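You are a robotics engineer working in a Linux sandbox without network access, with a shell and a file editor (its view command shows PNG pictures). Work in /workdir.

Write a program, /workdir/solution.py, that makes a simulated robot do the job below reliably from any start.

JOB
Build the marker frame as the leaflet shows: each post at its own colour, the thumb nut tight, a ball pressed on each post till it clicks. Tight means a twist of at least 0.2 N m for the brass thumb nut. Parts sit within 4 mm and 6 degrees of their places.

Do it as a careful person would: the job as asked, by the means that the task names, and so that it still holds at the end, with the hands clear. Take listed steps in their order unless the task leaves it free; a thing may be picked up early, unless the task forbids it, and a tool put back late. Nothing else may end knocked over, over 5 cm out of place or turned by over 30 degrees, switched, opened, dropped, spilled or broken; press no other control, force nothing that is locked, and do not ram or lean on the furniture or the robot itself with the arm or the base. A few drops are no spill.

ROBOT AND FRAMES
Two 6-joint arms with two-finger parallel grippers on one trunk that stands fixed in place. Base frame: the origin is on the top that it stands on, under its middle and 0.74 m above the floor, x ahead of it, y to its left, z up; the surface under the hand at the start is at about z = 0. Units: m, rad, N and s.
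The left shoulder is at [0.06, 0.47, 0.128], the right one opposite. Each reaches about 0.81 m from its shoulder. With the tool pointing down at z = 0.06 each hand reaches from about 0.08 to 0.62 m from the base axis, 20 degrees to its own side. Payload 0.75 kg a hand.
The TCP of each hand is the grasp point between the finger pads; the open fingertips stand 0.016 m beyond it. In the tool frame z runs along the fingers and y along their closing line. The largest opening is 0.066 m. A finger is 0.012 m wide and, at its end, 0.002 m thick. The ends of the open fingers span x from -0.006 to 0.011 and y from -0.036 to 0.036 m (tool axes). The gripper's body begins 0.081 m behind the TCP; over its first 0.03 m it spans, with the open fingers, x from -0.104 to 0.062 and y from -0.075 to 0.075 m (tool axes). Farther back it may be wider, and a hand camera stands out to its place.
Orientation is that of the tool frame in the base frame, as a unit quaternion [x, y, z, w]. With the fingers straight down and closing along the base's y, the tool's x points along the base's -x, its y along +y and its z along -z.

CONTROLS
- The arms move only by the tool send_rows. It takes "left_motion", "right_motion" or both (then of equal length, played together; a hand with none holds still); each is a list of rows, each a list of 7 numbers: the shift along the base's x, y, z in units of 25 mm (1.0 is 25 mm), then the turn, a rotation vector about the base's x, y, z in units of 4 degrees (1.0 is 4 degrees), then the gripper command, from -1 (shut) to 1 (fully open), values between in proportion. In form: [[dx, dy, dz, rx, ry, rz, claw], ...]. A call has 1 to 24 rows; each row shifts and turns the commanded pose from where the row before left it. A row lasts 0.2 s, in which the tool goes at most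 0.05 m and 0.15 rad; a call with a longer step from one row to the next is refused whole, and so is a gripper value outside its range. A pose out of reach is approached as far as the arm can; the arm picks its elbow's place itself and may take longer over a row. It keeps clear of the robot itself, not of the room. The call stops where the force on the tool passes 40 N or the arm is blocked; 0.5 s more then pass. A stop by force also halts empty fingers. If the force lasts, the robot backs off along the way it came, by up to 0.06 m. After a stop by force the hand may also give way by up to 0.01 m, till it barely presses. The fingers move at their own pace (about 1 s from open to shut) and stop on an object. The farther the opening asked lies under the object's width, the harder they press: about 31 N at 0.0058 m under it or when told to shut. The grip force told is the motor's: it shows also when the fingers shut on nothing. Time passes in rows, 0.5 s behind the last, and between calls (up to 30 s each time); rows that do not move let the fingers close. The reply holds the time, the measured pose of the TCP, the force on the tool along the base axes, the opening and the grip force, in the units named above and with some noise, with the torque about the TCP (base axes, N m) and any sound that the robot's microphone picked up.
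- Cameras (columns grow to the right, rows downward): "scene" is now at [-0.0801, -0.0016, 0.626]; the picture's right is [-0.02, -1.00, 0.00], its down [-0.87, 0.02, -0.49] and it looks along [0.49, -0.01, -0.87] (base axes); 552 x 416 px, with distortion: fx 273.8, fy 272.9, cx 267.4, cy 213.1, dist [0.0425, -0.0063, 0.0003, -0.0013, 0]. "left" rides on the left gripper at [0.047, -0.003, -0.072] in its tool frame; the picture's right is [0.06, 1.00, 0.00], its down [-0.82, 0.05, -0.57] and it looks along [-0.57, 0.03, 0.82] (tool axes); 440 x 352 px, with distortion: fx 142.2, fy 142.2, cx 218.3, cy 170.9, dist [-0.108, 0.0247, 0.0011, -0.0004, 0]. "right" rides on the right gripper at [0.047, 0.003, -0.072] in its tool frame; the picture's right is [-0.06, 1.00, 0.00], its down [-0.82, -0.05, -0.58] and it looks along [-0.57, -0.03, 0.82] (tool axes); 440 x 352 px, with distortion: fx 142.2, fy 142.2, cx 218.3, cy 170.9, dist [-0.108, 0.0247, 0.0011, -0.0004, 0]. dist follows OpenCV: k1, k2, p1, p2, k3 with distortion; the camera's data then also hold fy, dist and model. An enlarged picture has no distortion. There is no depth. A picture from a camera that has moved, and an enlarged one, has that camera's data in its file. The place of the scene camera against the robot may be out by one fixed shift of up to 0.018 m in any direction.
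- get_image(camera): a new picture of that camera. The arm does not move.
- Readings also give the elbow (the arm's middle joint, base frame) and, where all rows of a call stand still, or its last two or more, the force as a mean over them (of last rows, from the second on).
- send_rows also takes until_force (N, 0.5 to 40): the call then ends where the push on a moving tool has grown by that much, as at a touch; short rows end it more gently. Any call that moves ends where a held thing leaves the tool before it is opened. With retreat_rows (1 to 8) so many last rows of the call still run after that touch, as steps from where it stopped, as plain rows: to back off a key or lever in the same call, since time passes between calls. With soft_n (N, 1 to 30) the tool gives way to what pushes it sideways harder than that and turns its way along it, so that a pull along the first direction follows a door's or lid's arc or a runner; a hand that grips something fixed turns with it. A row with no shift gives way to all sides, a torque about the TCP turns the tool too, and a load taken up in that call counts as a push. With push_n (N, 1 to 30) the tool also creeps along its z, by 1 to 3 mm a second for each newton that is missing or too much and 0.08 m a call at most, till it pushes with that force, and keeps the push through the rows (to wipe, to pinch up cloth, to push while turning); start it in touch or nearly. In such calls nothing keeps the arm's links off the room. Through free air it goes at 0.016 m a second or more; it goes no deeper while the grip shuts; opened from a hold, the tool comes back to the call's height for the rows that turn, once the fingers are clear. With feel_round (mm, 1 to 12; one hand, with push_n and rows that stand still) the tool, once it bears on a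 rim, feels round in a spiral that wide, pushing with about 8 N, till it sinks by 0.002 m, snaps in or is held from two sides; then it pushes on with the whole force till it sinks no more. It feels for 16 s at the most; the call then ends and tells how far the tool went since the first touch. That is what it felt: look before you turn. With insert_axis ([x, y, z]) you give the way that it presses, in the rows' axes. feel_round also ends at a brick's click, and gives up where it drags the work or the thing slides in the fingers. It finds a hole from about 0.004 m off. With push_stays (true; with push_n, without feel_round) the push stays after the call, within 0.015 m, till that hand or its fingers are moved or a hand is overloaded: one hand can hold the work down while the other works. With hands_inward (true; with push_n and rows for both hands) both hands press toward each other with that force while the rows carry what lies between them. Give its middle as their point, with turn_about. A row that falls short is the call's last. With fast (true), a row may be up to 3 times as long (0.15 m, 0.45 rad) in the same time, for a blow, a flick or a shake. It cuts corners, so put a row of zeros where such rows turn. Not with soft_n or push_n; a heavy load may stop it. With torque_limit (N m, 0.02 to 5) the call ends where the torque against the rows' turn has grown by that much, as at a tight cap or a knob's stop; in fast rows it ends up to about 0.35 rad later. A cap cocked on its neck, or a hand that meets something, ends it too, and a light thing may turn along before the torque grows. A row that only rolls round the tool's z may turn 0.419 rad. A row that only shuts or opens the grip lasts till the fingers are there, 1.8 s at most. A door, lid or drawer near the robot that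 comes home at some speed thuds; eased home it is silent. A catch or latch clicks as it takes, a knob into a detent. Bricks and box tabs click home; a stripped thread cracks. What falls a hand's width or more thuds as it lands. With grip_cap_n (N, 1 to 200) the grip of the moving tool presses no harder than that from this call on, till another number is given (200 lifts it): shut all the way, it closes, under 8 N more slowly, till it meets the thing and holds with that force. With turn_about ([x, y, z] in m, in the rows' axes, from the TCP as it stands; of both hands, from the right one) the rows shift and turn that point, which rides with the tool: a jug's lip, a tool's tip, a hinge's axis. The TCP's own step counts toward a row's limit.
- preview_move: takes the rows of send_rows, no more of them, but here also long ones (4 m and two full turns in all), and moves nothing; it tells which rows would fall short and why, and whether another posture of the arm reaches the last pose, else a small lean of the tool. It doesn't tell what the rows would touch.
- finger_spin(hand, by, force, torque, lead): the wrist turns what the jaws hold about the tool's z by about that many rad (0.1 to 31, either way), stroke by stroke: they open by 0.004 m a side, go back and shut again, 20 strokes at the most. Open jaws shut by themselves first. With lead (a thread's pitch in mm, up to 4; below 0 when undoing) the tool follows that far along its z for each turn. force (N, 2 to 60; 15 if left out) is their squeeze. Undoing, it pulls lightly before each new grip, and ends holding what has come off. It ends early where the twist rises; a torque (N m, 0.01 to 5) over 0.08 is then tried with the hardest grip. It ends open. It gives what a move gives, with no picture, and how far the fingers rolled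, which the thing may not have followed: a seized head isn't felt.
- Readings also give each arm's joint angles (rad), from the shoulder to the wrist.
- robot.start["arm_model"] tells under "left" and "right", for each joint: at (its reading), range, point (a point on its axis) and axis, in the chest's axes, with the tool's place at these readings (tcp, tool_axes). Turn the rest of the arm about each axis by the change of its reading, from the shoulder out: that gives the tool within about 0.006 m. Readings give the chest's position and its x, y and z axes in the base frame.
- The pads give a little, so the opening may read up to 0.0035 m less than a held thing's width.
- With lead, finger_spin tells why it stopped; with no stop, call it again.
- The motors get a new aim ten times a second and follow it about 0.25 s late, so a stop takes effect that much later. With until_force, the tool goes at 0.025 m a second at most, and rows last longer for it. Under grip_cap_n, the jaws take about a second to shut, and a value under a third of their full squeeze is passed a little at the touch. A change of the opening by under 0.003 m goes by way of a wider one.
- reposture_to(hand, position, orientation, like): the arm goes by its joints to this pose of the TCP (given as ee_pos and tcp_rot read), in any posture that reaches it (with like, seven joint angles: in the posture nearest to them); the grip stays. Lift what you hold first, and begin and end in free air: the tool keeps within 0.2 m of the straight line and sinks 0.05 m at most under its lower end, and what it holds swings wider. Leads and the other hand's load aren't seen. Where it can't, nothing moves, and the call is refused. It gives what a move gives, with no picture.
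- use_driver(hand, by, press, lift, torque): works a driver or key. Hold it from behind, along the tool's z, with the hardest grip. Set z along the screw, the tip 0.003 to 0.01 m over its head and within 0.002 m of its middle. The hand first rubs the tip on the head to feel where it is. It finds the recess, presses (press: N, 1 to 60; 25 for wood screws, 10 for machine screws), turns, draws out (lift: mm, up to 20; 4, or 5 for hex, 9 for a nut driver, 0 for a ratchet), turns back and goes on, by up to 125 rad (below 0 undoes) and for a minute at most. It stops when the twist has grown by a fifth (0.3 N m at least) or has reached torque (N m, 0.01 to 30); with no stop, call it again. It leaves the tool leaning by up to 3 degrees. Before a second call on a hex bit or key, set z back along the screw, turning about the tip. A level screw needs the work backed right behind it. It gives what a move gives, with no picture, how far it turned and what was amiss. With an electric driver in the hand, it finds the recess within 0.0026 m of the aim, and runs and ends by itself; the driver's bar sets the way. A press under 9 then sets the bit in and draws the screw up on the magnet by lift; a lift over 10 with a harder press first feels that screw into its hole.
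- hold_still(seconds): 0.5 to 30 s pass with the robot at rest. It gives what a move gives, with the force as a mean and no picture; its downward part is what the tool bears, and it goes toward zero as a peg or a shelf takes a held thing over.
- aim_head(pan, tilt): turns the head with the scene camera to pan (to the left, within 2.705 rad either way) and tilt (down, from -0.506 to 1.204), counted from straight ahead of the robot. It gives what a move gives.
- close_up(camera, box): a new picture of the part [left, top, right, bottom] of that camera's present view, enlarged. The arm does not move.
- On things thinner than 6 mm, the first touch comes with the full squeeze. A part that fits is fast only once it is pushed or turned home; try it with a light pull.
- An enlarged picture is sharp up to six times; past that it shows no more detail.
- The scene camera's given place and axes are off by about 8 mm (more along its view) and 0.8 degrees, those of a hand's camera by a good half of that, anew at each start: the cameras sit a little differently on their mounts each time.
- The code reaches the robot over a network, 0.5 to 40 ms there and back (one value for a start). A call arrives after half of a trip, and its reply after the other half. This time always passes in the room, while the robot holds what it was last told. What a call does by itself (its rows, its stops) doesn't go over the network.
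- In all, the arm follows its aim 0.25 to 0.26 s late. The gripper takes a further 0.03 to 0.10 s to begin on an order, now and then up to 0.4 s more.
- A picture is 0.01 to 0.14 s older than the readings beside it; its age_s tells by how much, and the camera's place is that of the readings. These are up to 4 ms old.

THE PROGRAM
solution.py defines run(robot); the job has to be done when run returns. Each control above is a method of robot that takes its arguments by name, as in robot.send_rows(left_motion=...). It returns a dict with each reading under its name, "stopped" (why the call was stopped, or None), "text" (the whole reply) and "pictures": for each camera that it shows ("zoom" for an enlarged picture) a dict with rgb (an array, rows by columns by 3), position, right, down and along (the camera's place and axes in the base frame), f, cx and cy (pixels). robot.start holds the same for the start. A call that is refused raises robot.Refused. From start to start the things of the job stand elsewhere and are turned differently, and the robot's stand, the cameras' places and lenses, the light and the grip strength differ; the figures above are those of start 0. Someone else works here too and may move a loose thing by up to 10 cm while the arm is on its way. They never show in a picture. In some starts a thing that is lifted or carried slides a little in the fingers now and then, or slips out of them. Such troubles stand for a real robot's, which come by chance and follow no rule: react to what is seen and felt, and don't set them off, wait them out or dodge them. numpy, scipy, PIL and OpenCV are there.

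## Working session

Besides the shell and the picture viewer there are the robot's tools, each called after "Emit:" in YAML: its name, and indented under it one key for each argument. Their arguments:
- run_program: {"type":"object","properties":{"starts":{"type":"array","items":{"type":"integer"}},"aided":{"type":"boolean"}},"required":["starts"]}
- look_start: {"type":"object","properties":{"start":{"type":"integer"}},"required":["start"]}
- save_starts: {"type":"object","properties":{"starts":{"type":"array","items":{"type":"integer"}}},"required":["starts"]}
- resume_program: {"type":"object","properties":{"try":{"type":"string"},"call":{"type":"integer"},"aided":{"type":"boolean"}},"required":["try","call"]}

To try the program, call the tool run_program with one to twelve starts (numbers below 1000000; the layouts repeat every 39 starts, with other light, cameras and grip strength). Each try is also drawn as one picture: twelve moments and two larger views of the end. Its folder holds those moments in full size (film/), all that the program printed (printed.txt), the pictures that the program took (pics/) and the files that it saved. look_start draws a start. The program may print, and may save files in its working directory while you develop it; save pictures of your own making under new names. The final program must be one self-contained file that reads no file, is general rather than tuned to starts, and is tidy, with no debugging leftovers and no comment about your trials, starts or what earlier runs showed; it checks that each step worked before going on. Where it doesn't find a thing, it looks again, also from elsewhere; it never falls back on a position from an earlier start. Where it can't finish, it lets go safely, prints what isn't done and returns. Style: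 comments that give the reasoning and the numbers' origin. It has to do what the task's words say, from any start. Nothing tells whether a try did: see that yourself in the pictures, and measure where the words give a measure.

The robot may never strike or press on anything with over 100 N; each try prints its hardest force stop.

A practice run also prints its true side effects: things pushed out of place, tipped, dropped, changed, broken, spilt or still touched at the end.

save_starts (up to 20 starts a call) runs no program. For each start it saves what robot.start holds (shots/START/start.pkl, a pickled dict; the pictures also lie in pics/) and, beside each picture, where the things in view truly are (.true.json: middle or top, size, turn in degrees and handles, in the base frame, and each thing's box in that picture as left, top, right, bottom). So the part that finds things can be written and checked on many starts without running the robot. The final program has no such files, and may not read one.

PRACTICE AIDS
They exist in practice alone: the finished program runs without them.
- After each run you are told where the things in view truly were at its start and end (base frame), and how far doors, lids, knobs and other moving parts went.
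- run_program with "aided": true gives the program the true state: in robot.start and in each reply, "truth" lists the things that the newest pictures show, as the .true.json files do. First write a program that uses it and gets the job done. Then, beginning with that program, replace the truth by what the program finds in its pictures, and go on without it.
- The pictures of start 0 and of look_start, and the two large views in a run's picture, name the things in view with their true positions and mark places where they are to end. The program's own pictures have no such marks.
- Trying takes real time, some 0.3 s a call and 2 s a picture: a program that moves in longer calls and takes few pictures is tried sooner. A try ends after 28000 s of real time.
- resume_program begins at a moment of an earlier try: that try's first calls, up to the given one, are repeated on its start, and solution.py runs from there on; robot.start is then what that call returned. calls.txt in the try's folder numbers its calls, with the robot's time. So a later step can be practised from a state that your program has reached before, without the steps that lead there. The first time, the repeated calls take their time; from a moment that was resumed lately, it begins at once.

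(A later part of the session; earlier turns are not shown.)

Emit:
run_program:
  starts: [97,79,81,82,83,84,85,86,88,89,91,93]

```text
start 97: the program ran to its end; ended at 1379 s after 1149 calls; force stops 0; side effects: none; picture: runs/028_start97/film.png
truly, at the start (base frame, m): marker plate middle [0.18, 0.018, 0.055], turned 149.0 degrees; bubble level middle [0.346, 0.158, 0.009], turned 118.0 degrees; cross bar middle [0.355, -0.122, 0.015], turned 92.0 degrees; medium blue post middle [0.192, 0.291, 0.04], turned -70.0 degrees; short yellow post middle [0.176, 0.333, 0.03], turned -70.0 degrees; long red post middle [0.292, 0.279, 0.05], turned -70.0 degrees; medium blue post middle [0.276, 0.322, 0.04], turned -70.0 degrees; short yellow post middle [0.207, 0.248, 0.03], turned -70.0 degrees; long red post middle [0.26, 0.364, 0.05], turned -70.0 degrees; brass thumb nut middle [0.079, -0.323, 0.007], turned 61.0 degrees; marker ball middle [0.055, -0.124, 0.015], turned 2.0 degrees; marker ball middle [0.118, -0.182, 0.013], turned -41.0 degrees; marker ball middle [0.088, -0.247, 0.015], turned -89.0 degrees; marker ball middle [0.207, -0.129, 0.025], turned 158.0 degrees; marker ball middle [0.22, -0.2, 0.025], turned -90.0 degrees; marker ball middle [0.196, -0.263, 0.025], turned -64.0 degrees
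truly, at the end (base frame, m): marker plate middle [0.18, 0.018, 0.055], turned 149.0 degrees; bubble level middle [0.127, 0.049, 0.023], turned -61.0 degrees; cross bar middle [0.164, 0.027, 0.099], turned 149.0 degrees; medium blue post middle [0.269, 0.02, 0.05], turned -85.0 degrees; short yellow post middle [0.23, -0.013, 0.122], turned 36.0 degrees; long red post middle [0.099, 0.066, 0.142], turned -145.0 degrees; medium blue post middle [0.155, -0.024, 0.05], turned -130.0 degrees; short yellow post middle [0.14, 0.097, 0.04], turned -85.0 degrees; long red post middle [0.219, -0.062, 0.06], turned -39.0 degrees; brass thumb nut middle [0.18, 0.018, 0.103], turned -171.0 degrees; marker ball middle [0.14, 0.097, 0.074], turned -44.0 degrees; marker ball middle [0.23, -0.013, 0.156], turned 76.0 degrees; marker ball middle [0.099, 0.066, 0.196], turned 30.0 degrees; marker ball middle [0.219, -0.062, 0.114], turned 141.0 degrees; marker ball middle [0.155, -0.024, 0.094], turned -46.0 degrees; marker ball middle [0.269, 0.02, 0.094], turned -6.0 degrees
Setback: the right arm was stopped: row 1 (row 1: the arm would meet the robot's body; short by 0.01 m and 0.017 rad)
The marker frame is built.

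start 79: the program ran to its end; ended at 1238 s after 1024 calls; force stops 0; side effects: none; picture: runs/028_start79/film.png
truly, at the start (base frame, m): marker plate middle [0.22, 0.034, 0.055], turned 90.0 degrees; bubble level middle [0.207, 0.385, 0.009], turned 102.0 degrees; cross bar middle [0.39, -0.195, 0.025], turned 81.0 degrees; medium blue post middle [0.25, 0.266, 0.04], turned -87.0 degrees; short yellow post middle [0.248, 0.311, 0.03], turned -87.0 degrees; long red post middle [0.343, 0.226, 0.05], turned -87.0 degrees; medium blue post middle [0.34, 0.271, 0.04], turned -87.0 degrees; short yellow post middle [0.253, 0.221, 0.03], turned -87.0 degrees; long red post middle [0.337, 0.316, 0.05], turned -87.0 degrees; brass thumb nut middle [0.019, -0.151, 0.007], turned -147.0 degrees; marker ball middle [0.105, -0.063, 0.015], turned -144.0 degrees; marker ball middle [0.067, -0.136, 0.015], turned 107.0 degrees; marker ball middle [0.244, -0.251, 0.025], turned -104.0 degrees; marker ball middle [0.316, -0.143, 0.025], turned 8.0 degrees; marker ball middle [0.305, -0.215, 0.025], turned -104.0 degrees; marker ball middle [0.293, -0.263, 0.025], turned -104.0 degrees
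truly, at the end (base frame, m): marker plate middle [0.22, 0.034, 0.055], turned 90.0 degrees; bubble level middle [0.22, 0.096, 0.023], turned -94.0 degrees; cross bar middle [0.221, 0.053, 0.099], turned 89.0 degrees; medium blue post middle [0.268, -0.041, 0.05], turned -86.0 degrees; short yellow post middle [0.22, -0.024, 0.122], turned -59.0 degrees; long red post middle [0.222, 0.13, 0.142], turned -102.0 degrees; medium blue post middle [0.172, 0.034, 0.05], turned -67.0 degrees; short yellow post middle [0.268, 0.109, 0.04], turned -52.0 degrees; long red post middle [0.172, -0.041, 0.06], turned -108.0 degrees; brass thumb nut middle [0.22, 0.034, 0.103], turned 109.0 degrees; marker ball middle [0.172, -0.041, 0.114], turned -145.0 degrees; marker ball middle [0.222, 0.13, 0.196], turned 152.0 degrees; marker ball middle [0.268, 0.109, 0.074], turned -180.0 degrees; marker ball middle [0.22, -0.024, 0.156], turned 29.0 degrees; marker ball middle [0.172, 0.034, 0.094], turned -85.0 degrees; marker ball middle [0.268, -0.041, 0.094], turned -39.0 degrees
Setback: the ball lies otherwise than it seemed from afar
Setback: the ball is not where it was seen
Setback: the ball lies otherwise than it seemed from afar
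Setback: the ball lies otherwise than it seemed from afar
The marker frame is built.

start 81: the program ran to its end; ended at 410 s after 280 calls; force stops 0; side effects: none; picture: runs/028_start81/film.png
truly, at the start (base frame, m): marker plate middle [0.342, 0.067, 0.055], turned -76.0 degrees; bubble level middle [0.065, 0.321, 0.009], turned 84.0 degrees; cross bar middle [0.143, 0.06, 0.015], turned -56.0 degrees; medium blue post middle [0.11, 0.297, 0.04], turned -85.0 degrees; short yellow post middle [0.106, 0.342, 0.03], turned -85.0 degrees; long red post middle [0.203, 0.26, 0.05], turned -85.0 degrees; medium blue post middle [0.199, 0.305, 0.04], turned -85.0 degrees; short yellow post middle [0.114, 0.252, 0.03], turned -85.0 degrees; long red post middle [0.195, 0.35, 0.05], turned -85.0 degrees; brass thumb nut middle [0.243, -0.312, 0.007], turned -156.0 degrees; marker ball middle [0.091, -0.082, 0.015], turned -123.0 degrees; marker ball middle [0.132, -0.165, 0.015], turned 91.0 degrees; marker ball middle [0.059, -0.153, 0.015], turned 10.0 degrees; marker ball middle [0.303, -0.088, 0.025], turned -90.0 degrees; marker ball middle [0.304, -0.138, 0.025], turned -90.0 degrees; marker ball middle [0.3, -0.214, 0.025], turned -90.0 degrees
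truly, at the end (base frame, m): marker plate middle [0.342, 0.067, 0.055], turned -76.0 degrees; bubble level middle [0.065, 0.321, 0.009], turned 84.0 degrees; cross bar middle [0.143, 0.06, 0.015], turned -56.0 degrees; medium blue post middle [0.11, 0.297, 0.04], turned -85.0 degrees; short yellow post middle [0.106, 0.342, 0.03], turned -85.0 degrees; long red post middle [0.203, 0.26, 0.05], turned -85.0 degrees; medium blue post middle [0.199, 0.305, 0.04], turned -85.0 degrees; short yellow post middle [0.114, 0.252, 0.03], turned -85.0 degrees; long red post middle [0.195, 0.35, 0.05], turned -85.0 degrees; brass thumb nut middle [0.243, -0.312, 0.007], turned -156.0 degrees; marker ball middle [0.091, -0.082, 0.015], turned -123.0 degrees; marker ball middle [0.132, -0.165, 0.015], turned 91.0 degrees; marker ball middle [0.059, -0.153, 0.015], turned 10.0 degrees; marker ball middle [0.303, -0.088, 0.025], turned -90.0 degrees; marker ball middle [0.304, -0.138, 0.025], turned -90.0 degrees; marker ball middle [0.3, -0.214, 0.025], turned -90.0 degrees
Setback: the left arm was stopped: row 5 (row 5: the arm would meet the robot's body; short by 0.014 m and 0.0 rad)
Setback: the left arm was stopped: row 15 (row 15: the arm would meet the robot's body; short by 0.01 m and 0.0 rad)
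Setback: the left arm was stopped: row 5 (row 5: the arm would meet the robot's body; short by 0.016 m and 0.0 rad)
Setback: the level is not where it was seen
Setback: the left arm was stopped: row 15 (row 15: the arm would meet the robot's body; short by 0.01 m and 0.0 rad)
Setback: the left arm was stopped: row 5 (row 5: the arm would meet the robot's body; short by 0.011 m and 0.0 rad)
Setback: the left arm was stopped: row 7 (row 7: the arm would meet the robot's body; short by 0.013 m and 0.0 rad)
Setback: the left arm was stopped: row 5 (row 5: the arm would meet the robot's body; short by 0.015 m and 0.0 rad)
Setback: the left arm was stopped: row 7 (row 7: the arm would meet the robot's body; short by 0.014 m and 0.0 rad)
Not done: bubble level; red post at (-75, 48) mm on the plate; blue post at (0, 48) mm on the plate; yellow post at (75, -48) mm on the plate; blue post at (-75, -48) mm on the plate; ball on the red post at (-75, 48) mm on the plate; ball on the blue post at (0, 48) mm on the plate; ball on the yellow post at (75, -48) mm on the plate; ball on the blue post at (-75, -48) mm on the plate; cross bar; thumb nut; red post at (96, 0) mm on the bar; yellow post at (-58, 0) mm on the bar; ball on the red post at (96, 0) mm on the bar; ball on the yellow post at (-58, 0) mm on the bar; tightening the nut

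start 82: the program ran to its end; ended at 319 s after 250 calls; force stops 0; side effects: none; picture: runs/028_start82/film.png
truly, at the start (base frame, m): marker plate middle [0.376, 0.042, 0.055], turned 87.0 degrees; bubble level middle [0.152, 0.34, 0.009], turned -180.0 degrees; cross bar middle [0.404, -0.216, 0.025], turned 97.0 degrees; medium blue post middle [0.23, 0.303, 0.04], turned -66.0 degrees; short yellow post middle [0.212, 0.345, 0.03], turned -66.0 degrees; long red post middle [0.33, 0.298, 0.05], turned -66.0 degrees; medium blue post middle [0.312, 0.339, 0.04], turned -66.0 degrees; short yellow post middle [0.248, 0.262, 0.03], turned -66.0 degrees; long red post middle [0.295, 0.381, 0.05], turned -66.0 degrees; brass thumb nut middle [0.15, -0.317, 0.007], turned 133.0 degrees; marker ball middle [0.194, -0.073, 0.015], turned -130.0 degrees; marker ball middle [0.199, -0.178, 0.015], turned -97.0 degrees; marker ball middle [0.067, -0.188, 0.015], turned -132.0 degrees; marker ball middle [0.33, -0.127, 0.025], turned -85.0 degrees; marker ball middle [0.335, -0.177, 0.025], turned -85.0 degrees; marker ball middle [0.339, -0.227, 0.025], turned -85.0 degrees
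truly, at the end (base frame, m): marker plate middle [0.376, 0.042, 0.055], turned 87.0 degrees; bubble level middle [0.173, 0.413, 0.009], turned -178.0 degrees; cross bar middle [0.404, -0.216, 0.025], turned 97.0 degrees; medium blue post middle [0.23, 0.303, 0.04], turned -66.0 degrees; short yellow post middle [0.212, 0.345, 0.03], turned -66.0 degrees; long red post middle [0.33, 0.298, 0.05], turned -66.0 degrees; medium blue post middle [0.312, 0.339, 0.04], turned -66.0 degrees; short yellow post middle [0.248, 0.262, 0.03], turned -66.0 degrees; long red post middle [0.295, 0.381, 0.05], turned -66.0 degrees; brass thumb nut middle [0.15, -0.317, 0.007], turned 133.0 degrees; marker ball middle [0.194, -0.073, 0.015], turned -130.0 degrees; marker ball middle [0.199, -0.178, 0.015], turned -97.0 degrees; marker ball middle [0.067, -0.188, 0.015], turned -132.0 degrees; marker ball middle [0.33, -0.127, 0.025], turned -85.0 degrees; marker ball middle [0.335, -0.177, 0.025], turned -85.0 degrees; marker ball middle [0.339, -0.227, 0.025], turned -85.0 degrees
Setback: the level is not where it was seen
Setback: the left arm was stopped: row 6 (row 6: the arm would meet the robot's body; short by 0.005 m and 0.0 rad)
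Setback: the left arm was stopped: row 5 (row 5: the arm would meet the robot's body; short by 0.005 m and 0.0 rad)
Setback: no level is to be found
Setback: the left arm was stopped: row 4 (row 4: the arm would meet the robot's body; short by 0.007 m and 0.0 rad)
Setback: the left arm was stopped: row 24 (row 24: the arm would meet the robot's body; short by 0.006 m and 0.0 rad)
Setback: no level is to be found
Setback: the left arm was stopped: row 13 (row 13: the arm would meet the robot's body; short by 0.006 m and 0.0 rad)
Setback: the left arm was stopped: row 6 (row 6: the arm would meet the robot's body; short by 0.006 m and 0.0 rad)
Not done: bubble level; red post at (-75, 48) mm on the plate; blue post at (0, 48) mm on the plate; yellow post at (75, -48) mm on the plate; blue post at (-75, -48) mm on the plate; ball on the red post at (-75, 48) mm on the plate; ball on the blue post at (0, 48) mm on the plate; ball on the yellow post at (75, -48) mm on the plate; ball on the blue post at (-75, -48) mm on the plate; cross bar; thumb nut; red post at (96, 0) mm on the bar; yellow post at (-58, 0) mm on the bar; ball on the red post at (96, 0) mm on the bar; ball on the yellow post at (-58, 0) mm on the bar; tightening the nut

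start 83: the program ran to its end; ended at 1194 s after 1005 calls; force stops 0; side effects: none; picture: runs/028_start83/film.png
truly, at the start (base frame, m): marker plate middle [0.25, 0.035, 0.055], turned -99.0 degrees; bubble level middle [0.126, 0.107, 0.009], turned -44.0 degrees; cross bar middle [0.328, -0.327, 0.025], turned -90.0 degrees; medium blue post middle [0.169, 0.289, 0.04], turned -69.0 degrees; short yellow post middle [0.152, 0.331, 0.03], turned -69.0 degrees; long red post middle [0.269, 0.279, 0.05], turned -69.0 degrees; medium blue post middle [0.252, 0.321, 0.04], turned -69.0 degrees; short yellow post middle [0.185, 0.247, 0.03], turned -69.0 degrees; long red post middle [0.236, 0.363, 0.05], turned -69.0 degrees; brass thumb nut middle [0.24, -0.375, 0.007], turned 129.0 degrees; marker ball middle [0.119, -0.039, 0.015], turned -69.0 degrees; marker ball middle [0.071, -0.114, 0.015], turned 25.0 degrees; marker ball middle [0.071, -0.164, 0.015], turned 21.0 degrees; marker ball middle [0.235, -0.103, 0.015], turned 34.0 degrees; marker ball middle [0.27, -0.2, 0.025], turned -90.0 degrees; marker ball middle [0.27, -0.272, 0.025], turned -94.0 degrees
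truly, at the end (base frame, m): marker plate middle [0.25, 0.035, 0.055], turned -99.0 degrees; bubble level middle [0.24, -0.026, 0.023], turned -54.0 degrees; cross bar middle [0.247, 0.016, 0.099], turned -99.0 degrees; medium blue post middle [0.215, 0.116, 0.05], turned -78.0 degrees; short yellow post middle [0.259, 0.092, 0.122], turned 42.0 degrees; long red post middle [0.309, 0.101, 0.06], turned -78.0 degrees; medium blue post middle [0.298, 0.027, 0.05], turned -32.0 degrees; short yellow post middle [0.191, -0.031, 0.04], turned -78.0 degrees; long red post middle [0.235, -0.059, 0.142], turned 132.0 degrees; brass thumb nut middle [0.25, 0.035, 0.103], turned -47.0 degrees; marker ball middle [0.309, 0.101, 0.114], turned -34.0 degrees; marker ball middle [0.191, -0.031, 0.074], turned 46.0 degrees; marker ball middle [0.215, 0.116, 0.094], turned 72.0 degrees; marker ball middle [0.259, 0.092, 0.156], turned -4.0 degrees; marker ball middle [0.298, 0.027, 0.094], turned -39.0 degrees; marker ball middle [0.235, -0.059, 0.196], turned -40.0 degrees
Setback: the ball lies otherwise than it seemed from afar
The marker frame is built.

start 84: the program ran to its end; ended at 1126 s after 964 calls; force stops 0; side effects: none; picture: runs/028_start84/film.png
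truly, at the start (base frame, m): marker plate middle [0.217, 0.029, 0.055], turned 173.0 degrees; bubble level middle [0.3, 0.185, 0.027], turned -126.0 degrees; cross bar middle [0.41, -0.253, 0.015], turned -105.0 degrees; medium blue post middle [0.232, 0.298, 0.04], turned -99.0 degrees; short yellow post middle [0.239, 0.343, 0.03], turned -99.0 degrees; long red post middle [0.313, 0.24, 0.05], turned -99.0 degrees; medium blue post middle [0.321, 0.284, 0.04], turned -99.0 degrees; short yellow post middle [0.225, 0.254, 0.03], turned -99.0 degrees; long red post middle [0.328, 0.329, 0.05], turned -99.0 degrees; brass thumb nut middle [0.242, -0.395, 0.007], turned 137.0 degrees; marker ball middle [0.144, -0.091, 0.015], turned 125.0 degrees; marker ball middle [0.07, -0.102, 0.015], turned 137.0 degrees; marker ball middle [0.105, -0.235, 0.015], turned 48.0 degrees; marker ball middle [0.306, -0.133, 0.025], turned 24.0 degrees; marker ball middle [0.28, -0.182, 0.025], turned -88.0 degrees; marker ball middle [0.282, -0.231, 0.025], turned -88.0 degrees
truly, at the end (base frame, m): marker plate middle [0.217, 0.029, 0.055], turned 173.0 degrees; bubble level middle [0.155, 0.036, 0.023], turned -117.0 degrees; cross bar middle [0.198, 0.031, 0.099], turned 173.0 degrees; medium blue post middle [0.211, -0.019, 0.05], turned -135.0 degrees; short yellow post middle [0.274, 0.021, 0.122], turned -120.0 degrees; long red post middle [0.122, 0.04, 0.142], turned -136.0 degrees; medium blue post middle [0.297, 0.067, 0.05], turned -104.0 degrees; short yellow post middle [0.148, 0.086, 0.04], turned -136.0 degrees; long red post middle [0.285, -0.028, 0.06], turned -120.0 degrees; brass thumb nut middle [0.217, 0.029, 0.103], turned 69.0 degrees; marker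 ball middle [0.211, -0.019, 0.094], turned 132.0 degrees; marker ball middle [0.148, 0.086, 0.074], turned 145.0 degrees; marker ball middle [0.274, 0.021, 0.156], turned 132.0 degrees; marker ball middle [0.285, -0.028, 0.114], turned 31.0 degrees; marker ball middle [0.297, 0.067, 0.094], turned -126.0 degrees; marker ball middle [0.122, 0.04, 0.196], turned -20.0 degrees
The marker frame is built.

start 85: the program ran to its end; ended at 1200 s after 1123 calls; force stops 0; side effects: none; picture: runs/028_start85/film.png
truly, at the start (base frame, m): marker plate middle [0.229, 0.011, 0.055], turned 8.0 degrees; bubble level middle [0.306, 0.379, 0.009], turned 72.0 degrees; cross bar middle [0.418, -0.257, 0.015], turned -77.0 degrees; medium blue post middle [0.208, 0.255, 0.04], turned -108.0 degrees; short yellow post middle [0.221, 0.298, 0.03], turned -108.0 degrees; long red post middle [0.28, 0.185, 0.05], turned -108.0 degrees; medium blue post middle [0.294, 0.228, 0.04], turned -108.0 degrees; short yellow post middle [0.194, 0.212, 0.03], turned -108.0 degrees; long red post middle [0.307, 0.271, 0.05], turned -108.0 degrees; brass thumb nut middle [0.253, -0.382, 0.007], turned -173.0 degrees; marker ball middle [0.081, -0.14, 0.015], turned -10.0 degrees; marker ball middle [0.088, -0.244, 0.015], turned -134.0 degrees; marker ball middle [0.144, -0.125, 0.015], turned 157.0 degrees; marker ball middle [0.245, -0.141, 0.025], turned 29.0 degrees; marker ball middle [0.27, -0.2, 0.025], turned -90.0 degrees; marker ball middle [0.27, -0.25, 0.025], turned -90.0 degrees
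truly, at the end (base frame, m): marker plate middle [0.229, 0.012, 0.055], turned 8.0 degrees; bubble level middle [0.29, 0.02, 0.023], turned -22.0 degrees; cross bar middle [0.247, 0.014, 0.099], turned 8.0 degrees; medium blue post middle [0.161, -0.046, 0.05], turned -159.0 degrees; short yellow post middle [0.172, 0.003, 0.122], turned -143.0 degrees; long red post middle [0.323, 0.025, 0.142], turned -114.0 degrees; medium blue post middle [0.223, 0.059, 0.05], turned -100.0 degrees; short yellow post middle [0.31, -0.026, 0.04], turned -56.0 degrees; long red post middle [0.149, 0.049, 0.06], turned -131.0 degrees; brass thumb nut middle [0.229, 0.012, 0.103], turned -14.0 degrees; marker ball middle [0.323, 0.025, 0.196], turned 13.0 degrees; marker ball middle [0.172, 0.003, 0.156], turned 114.0 degrees; marker ball middle [0.31, -0.026, 0.074], turned 179.0 degrees; marker ball middle [0.149, 0.049, 0.114], turned 51.0 degrees; marker ball middle [0.223, 0.059, 0.094], turned -97.0 degrees; marker ball middle [0.161, -0.046, 0.094], turned -23.0 degrees
Setback: the level does not sit right
The marker frame is built.

start 86: the program ran to its end; ended at 1124 s after 1078 calls; force stops 0; side effects: none; picture: runs/028_start86/film.png
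truly, at the start (base frame, m): marker plate middle [0.275, 0.02, 0.055], turned -90.0 degrees; bubble level middle [0.163, 0.085, 0.009], turned 41.0 degrees; cross bar middle [0.428, -0.023, 0.015], turned 91.0 degrees; medium blue post middle [0.193, 0.297, 0.04], turned -96.0 degrees; short yellow post middle [0.197, 0.342, 0.03], turned -96.0 degrees; long red post middle [0.277, 0.243, 0.05], turned -96.0 degrees; medium blue post middle [0.282, 0.287, 0.04], turned -96.0 degrees; short yellow post middle [0.188, 0.252, 0.03], turned -96.0 degrees; long red post middle [0.287, 0.332, 0.05], turned -96.0 degrees; brass thumb nut middle [0.258, -0.425, 0.007], turned -130.0 degrees; marker ball middle [0.159, -0.083, 0.015], turned -21.0 degrees; marker ball middle [0.115, -0.058, 0.015], turned 87.0 degrees; marker ball middle [0.205, -0.273, 0.025], turned -10.0 degrees; marker ball middle [0.302, -0.154, 0.025], turned 150.0 degrees; marker ball middle [0.27, -0.2, 0.025], turned -90.0 degrees; marker ball middle [0.27, -0.25, 0.025], turned -90.0 degrees
truly, at the end (base frame, m): marker plate middle [0.275, 0.02, 0.055], turned -90.0 degrees; bubble level middle [0.275, -0.042, 0.023], turned 57.0 degrees; cross bar middle [0.275, 0.002, 0.099], turned -90.0 degrees; medium blue post middle [0.227, 0.095, 0.05], turned -112.0 degrees; short yellow post middle [0.274, 0.078, 0.122], turned 128.0 degrees; long red post middle [0.323, 0.095, 0.06], turned -95.0 degrees; medium blue post middle [0.323, 0.02, 0.05], turned -20.0 degrees; short yellow post middle [0.227, -0.055, 0.04], turned 160.0 degrees; long red post middle [0.275, -0.075, 0.142], turned 144.0 degrees; brass thumb nut middle [0.275, 0.02, 0.103], turned 59.0 degrees; marker ball middle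 [0.323, 0.095, 0.114], turned -20.0 degrees; marker ball middle [0.323, 0.02, 0.094], turned 133.0 degrees; marker ball middle [0.274, 0.078, 0.156], turned -114.0 degrees; marker ball middle [0.227, -0.055, 0.074], turned 165.0 degrees; marker ball middle [0.227, 0.095, 0.094], turned -120.0 degrees; marker ball middle [0.275, -0.075, 0.196], turned -44.0 degrees
Setback: the right arm was stopped: row 5 (row 5: the arm is stretched; short by 0.003 m and 0.105 rad)
The marker frame is built.

start 88: the program ran to its end; ended at 1233 s after 1260 calls; force stops 0; side effects: none; picture: runs/028_start88/film.png
truly, at the start (base frame, m): marker plate middle [0.303, -0.009, 0.055], turned 93.0 degrees; bubble level middle [0.357, 0.399, 0.009], turned 80.0 degrees; cross bar middle [0.425, -0.185, 0.021], turned -5.0 degrees; medium blue post middle [0.135, 0.286, 0.04], turned -106.0 degrees; short yellow post middle [0.147, 0.329, 0.03], turned -106.0 degrees; long red post middle [0.209, 0.218, 0.05], turned -106.0 degrees; medium blue post middle [0.221, 0.261, 0.04], turned -106.0 degrees; short yellow post middle [0.123, 0.242, 0.03], turned -106.0 degrees; long red post middle [0.234, 0.304, 0.05], turned -106.0 degrees; brass thumb nut middle [0.087, -0.273, 0.007], turned -76.0 degrees; marker ball middle [0.096, -0.048, 0.015], turned 42.0 degrees; marker ball middle [0.1, -0.129, 0.015], turned 76.0 degrees; marker ball middle [0.088, -0.206, 0.015], turned -103.0 degrees; marker ball middle [0.292, -0.174, 0.025], turned -93.0 degrees; marker ball middle [0.289, -0.224, 0.025], turned -93.0 degrees; marker ball middle [0.286, -0.274, 0.025], turned -93.0 degrees
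truly, at the end (base frame, m): marker plate middle [0.302, -0.01, 0.055], turned 92.0 degrees; bubble level middle [0.3, 0.052, 0.023], turned 52.0 degrees; cross bar middle [0.302, 0.008, 0.099], turned 92.0 degrees; medium blue post middle [0.353, -0.083, 0.05], turned 122.0 degrees; short yellow post middle [0.305, -0.068, 0.122], turned 2.0 degrees; long red post middle [0.257, -0.087, 0.06], turned -74.0 degrees; medium blue post middle [0.254, -0.013, 0.05], turned -14.0 degrees; short yellow post middle [0.347, 0.067, 0.04], turned -89.0 degrees; long red post middle [0.298, 0.085, 0.142], turned -118.0 degrees; brass thumb nut middle [0.302, -0.01, 0.103], turned 12.0 degrees; marker ball middle [0.257, -0.088, 0.114], turned -2.0 degrees; marker ball middle [0.347, 0.067, 0.074], turned 108.0 degrees; marker ball middle [0.305, -0.068, 0.156], turned -71.0 degrees; marker ball middle [0.254, -0.013, 0.094], turned -92.0 degrees; marker ball middle [0.353, -0.083, 0.094], turned -121.0 degrees; marker ball middle [0.298, 0.085, 0.196], turned 164.0 degrees
The marker frame is built.

start 89: the program ran to its end; ended at 1131 s after 999 calls; force stops 0; side effects: none; picture: runs/028_start89/film.png
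truly, at the start (base frame, m): marker plate middle [0.337, 0.0, 0.055], turned 164.0 degrees; bubble level middle [0.191, 0.112, 0.009], turned -5.0 degrees; cross bar middle [0.39, -0.291, 0.023], turned 34.0 degrees; medium blue post middle [0.296, 0.309, 0.04], turned -120.0 degrees; short yellow post middle [0.318, 0.348, 0.03], turned -120.0 degrees; long red post middle [0.351, 0.225, 0.05], turned -120.0 degrees; medium blue post middle [0.373, 0.264, 0.04], turned -120.0 degrees; short yellow post middle [0.273, 0.271, 0.03], turned -120.0 degrees; long red post middle [0.396, 0.303, 0.05], turned -120.0 degrees; brass thumb nut middle [0.087, -0.261, 0.007], turned -164.0 degrees; marker ball middle [0.171, -0.1, 0.015], turned -52.0 degrees; marker ball middle [0.135, -0.152, 0.015], turned -37.0 degrees; marker ball middle [0.168, -0.292, 0.015], turned -165.0 degrees; marker ball middle [0.301, -0.134, 0.025], turned -58.0 degrees; marker ball middle [0.309, -0.197, 0.025], turned -103.0 degrees; marker ball middle [0.298, -0.245, 0.025], turned -103.0 degrees
truly, at the end (base frame, m): marker plate middle [0.338, -0.002, 0.055], turned 163.0 degrees; bubble level middle [0.278, 0.017, 0.023], turned 23.0 degrees; cross bar middle [0.32, 0.004, 0.099], turned 163.0 degrees; medium blue post middle [0.423, 0.022, 0.05], turned -152.0 degrees; short yellow post middle [0.393, -0.018, 0.122], turned 148.0 degrees; long red post middle [0.246, 0.026, 0.142], turned -137.0 degrees; medium blue post middle [0.323, -0.048, 0.05], turned -62.0 degrees; short yellow post middle [0.28, 0.066, 0.04], turned -92.0 degrees; long red post middle [0.395, -0.07, 0.06], turned -123.0 degrees; brass thumb nut middle [0.338, -0.002, 0.103], turned -67.0 degrees; marker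 ball middle [0.28, 0.066, 0.074], turned -39.0 degrees; marker ball middle [0.246, 0.026, 0.196], turned -85.0 degrees; marker ball middle [0.393, -0.018, 0.156], turned 73.0 degrees; marker ball middle [0.395, -0.07, 0.114], turned -75.0 degrees; marker ball middle [0.323, -0.048, 0.094], turned -89.0 degrees; marker ball middle [0.423, 0.022, 0.094], turned -28.0 degrees
The marker frame is built.

start 91: the program ran to its end; ended at 1168 s after 1043 calls; force stops 0; side effects: none; picture: runs/028_start91/film.png
truly, at the start (base frame, m): marker plate middle [0.278, -0.001, 0.055], turned -5.0 degrees; bubble level middle [0.313, 0.141, 0.009], turned -109.0 degrees; cross bar middle [0.323, -0.392, 0.015], turned 20.0 degrees; medium blue post middle [0.203, 0.321, 0.04], turned -119.0 degrees; short yellow post middle [0.225, 0.361, 0.03], turned -119.0 degrees; long red post middle [0.26, 0.238, 0.05], turned -119.0 degrees; medium blue post middle [0.281, 0.278, 0.04], turned -119.0 degrees; short yellow post middle [0.181, 0.282, 0.03], turned -119.0 degrees; long red post middle [0.303, 0.317, 0.05], turned -119.0 degrees; brass thumb nut middle [0.295, -0.272, 0.017], turned 4.0 degrees; marker ball middle [0.121, -0.116, 0.015], turned -175.0 degrees; marker ball middle [0.052, -0.098, 0.015], turned 75.0 degrees; marker ball middle [0.103, -0.193, 0.015], turned 98.0 degrees; marker ball middle [0.309, -0.128, 0.025], turned -98.0 degrees; marker ball middle [0.302, -0.178, 0.025], turned -98.0 degrees; marker ball middle [0.295, -0.227, 0.025], turned -98.0 degrees
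truly, at the end (base frame, m): marker plate middle [0.278, -0.001, 0.055], turned -5.0 degrees; bubble level middle [0.34, -0.006, 0.023], turned 127.0 degrees; cross bar middle [0.297, -0.003, 0.099], turned -5.0 degrees; medium blue post middle [0.2, -0.043, 0.05], turned -159.0 degrees; short yellow post middle [0.221, 0.004, 0.122], turned -18.0 degrees; long red post middle [0.207, 0.053, 0.06], turned -93.0 degrees; medium blue post middle [0.282, 0.046, 0.05], turned -108.0 degrees; short yellow post middle [0.349, -0.055, 0.04], turned 86.0 degrees; long red post middle [0.373, -0.009, 0.142], turned 176.0 degrees; brass thumb nut middle [0.278, -0.001, 0.103], turned 162.0 degrees; marker ball middle [0.373, -0.009, 0.196], turned -164.0 degrees; marker ball middle [0.349, -0.055, 0.074], turned 72.0 degrees; marker ball middle [0.221, 0.004, 0.156], turned 140.0 degrees; marker ball middle [0.207, 0.053, 0.114], turned -88.0 degrees; marker ball middle [0.282, 0.046, 0.094], turned -72.0 degrees; marker ball middle [0.2, -0.043, 0.094], turned -101.0 degrees
The marker frame is built.

start 93: the program ran to its end; ended at 1171 s after 978 calls; force stops 0; side effects: none; picture: runs/028_start93/film.png
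truly, at the start (base frame, m): marker plate middle [0.188, 0.085, 0.055], turned -147.0 degrees; bubble level middle [0.357, 0.093, 0.009], turned -39.0 degrees; cross bar middle [0.359, -0.263, 0.015], turned 89.0 degrees; medium blue post middle [0.231, 0.357, 0.04], turned -88.0 degrees; short yellow post middle [0.229, 0.402, 0.03], turned -88.0 degrees; long red post middle [0.323, 0.316, 0.05], turned -88.0 degrees; medium blue post middle [0.321, 0.361, 0.04], turned -88.0 degrees; short yellow post middle [0.233, 0.312, 0.03], turned -88.0 degrees; long red post middle [0.319, 0.406, 0.05], turned -88.0 degrees; brass thumb nut middle [0.102, -0.337, 0.007], turned -130.0 degrees; marker ball middle [0.08, -0.058, 0.015], turned -123.0 degrees; marker ball middle [0.184, -0.155, 0.025], turned -84.0 degrees; marker ball middle [0.036, -0.22, 0.015], turned 133.0 degrees; marker ball middle [0.229, -0.1, 0.025], turned -84.0 degrees; marker ball middle [0.234, -0.149, 0.025], turned -84.0 degrees; marker ball middle [0.24, -0.199, 0.025], turned -84.0 degrees
truly, at the end (base frame, m): marker plate middle [0.188, 0.085, 0.055], turned -147.0 degrees; bubble level middle [0.136, 0.052, 0.023], turned 39.0 degrees; cross bar middle [0.173, 0.075, 0.099], turned -147.0 degrees; medium blue post middle [0.225, 0.166, 0.05], turned -115.0 degrees; short yellow post middle [0.237, 0.116, 0.122], turned 5.0 degrees; long red post middle [0.277, 0.086, 0.06], turned -86.0 degrees; medium blue post middle [0.214, 0.045, 0.05], turned -69.0 degrees; short yellow post middle [0.099, 0.085, 0.04], turned -116.0 degrees; long red post middle [0.108, 0.034, 0.142], turned -160.0 degrees; brass thumb nut middle [0.188, 0.085, 0.103], turned -167.0 degrees; marker ball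 middle [0.214, 0.045, 0.094], turned -149.0 degrees; marker ball middle [0.099, 0.085, 0.074], turned -36.0 degrees; marker ball middle [0.237, 0.116, 0.156], turned 1.0 degrees; marker ball middle [0.277, 0.086, 0.114], turned -67.0 degrees; marker ball middle [0.225, 0.166, 0.094], turned -36.0 degrees; marker ball middle [0.108, 0.034, 0.196], turned -35.0 degrees
The marker frame is built.
```

```bash
cd /workdir && wc -l src/* && ls runs | tail -20
```

```text
  292 src/a_geometry.py
  104 src/b_models.py
  252 src/c_vision.py
  178 src/d_arm.py
  302 src/e_planning.py
   61 src/f_calibration.py
  269 src/g_survey.py
  440 src/h_job.py
    6 src/z_main.py
 1904 total
024_start63
024_start65
024_start69
024_start71
024_start72
025_start39
026_start39
027_start41
028_start79
028_start81
028_start82
028_start83
028_start84
028_start85
028_start86
028_start88
028_start89
028_start91
028_start93
028_start97
```

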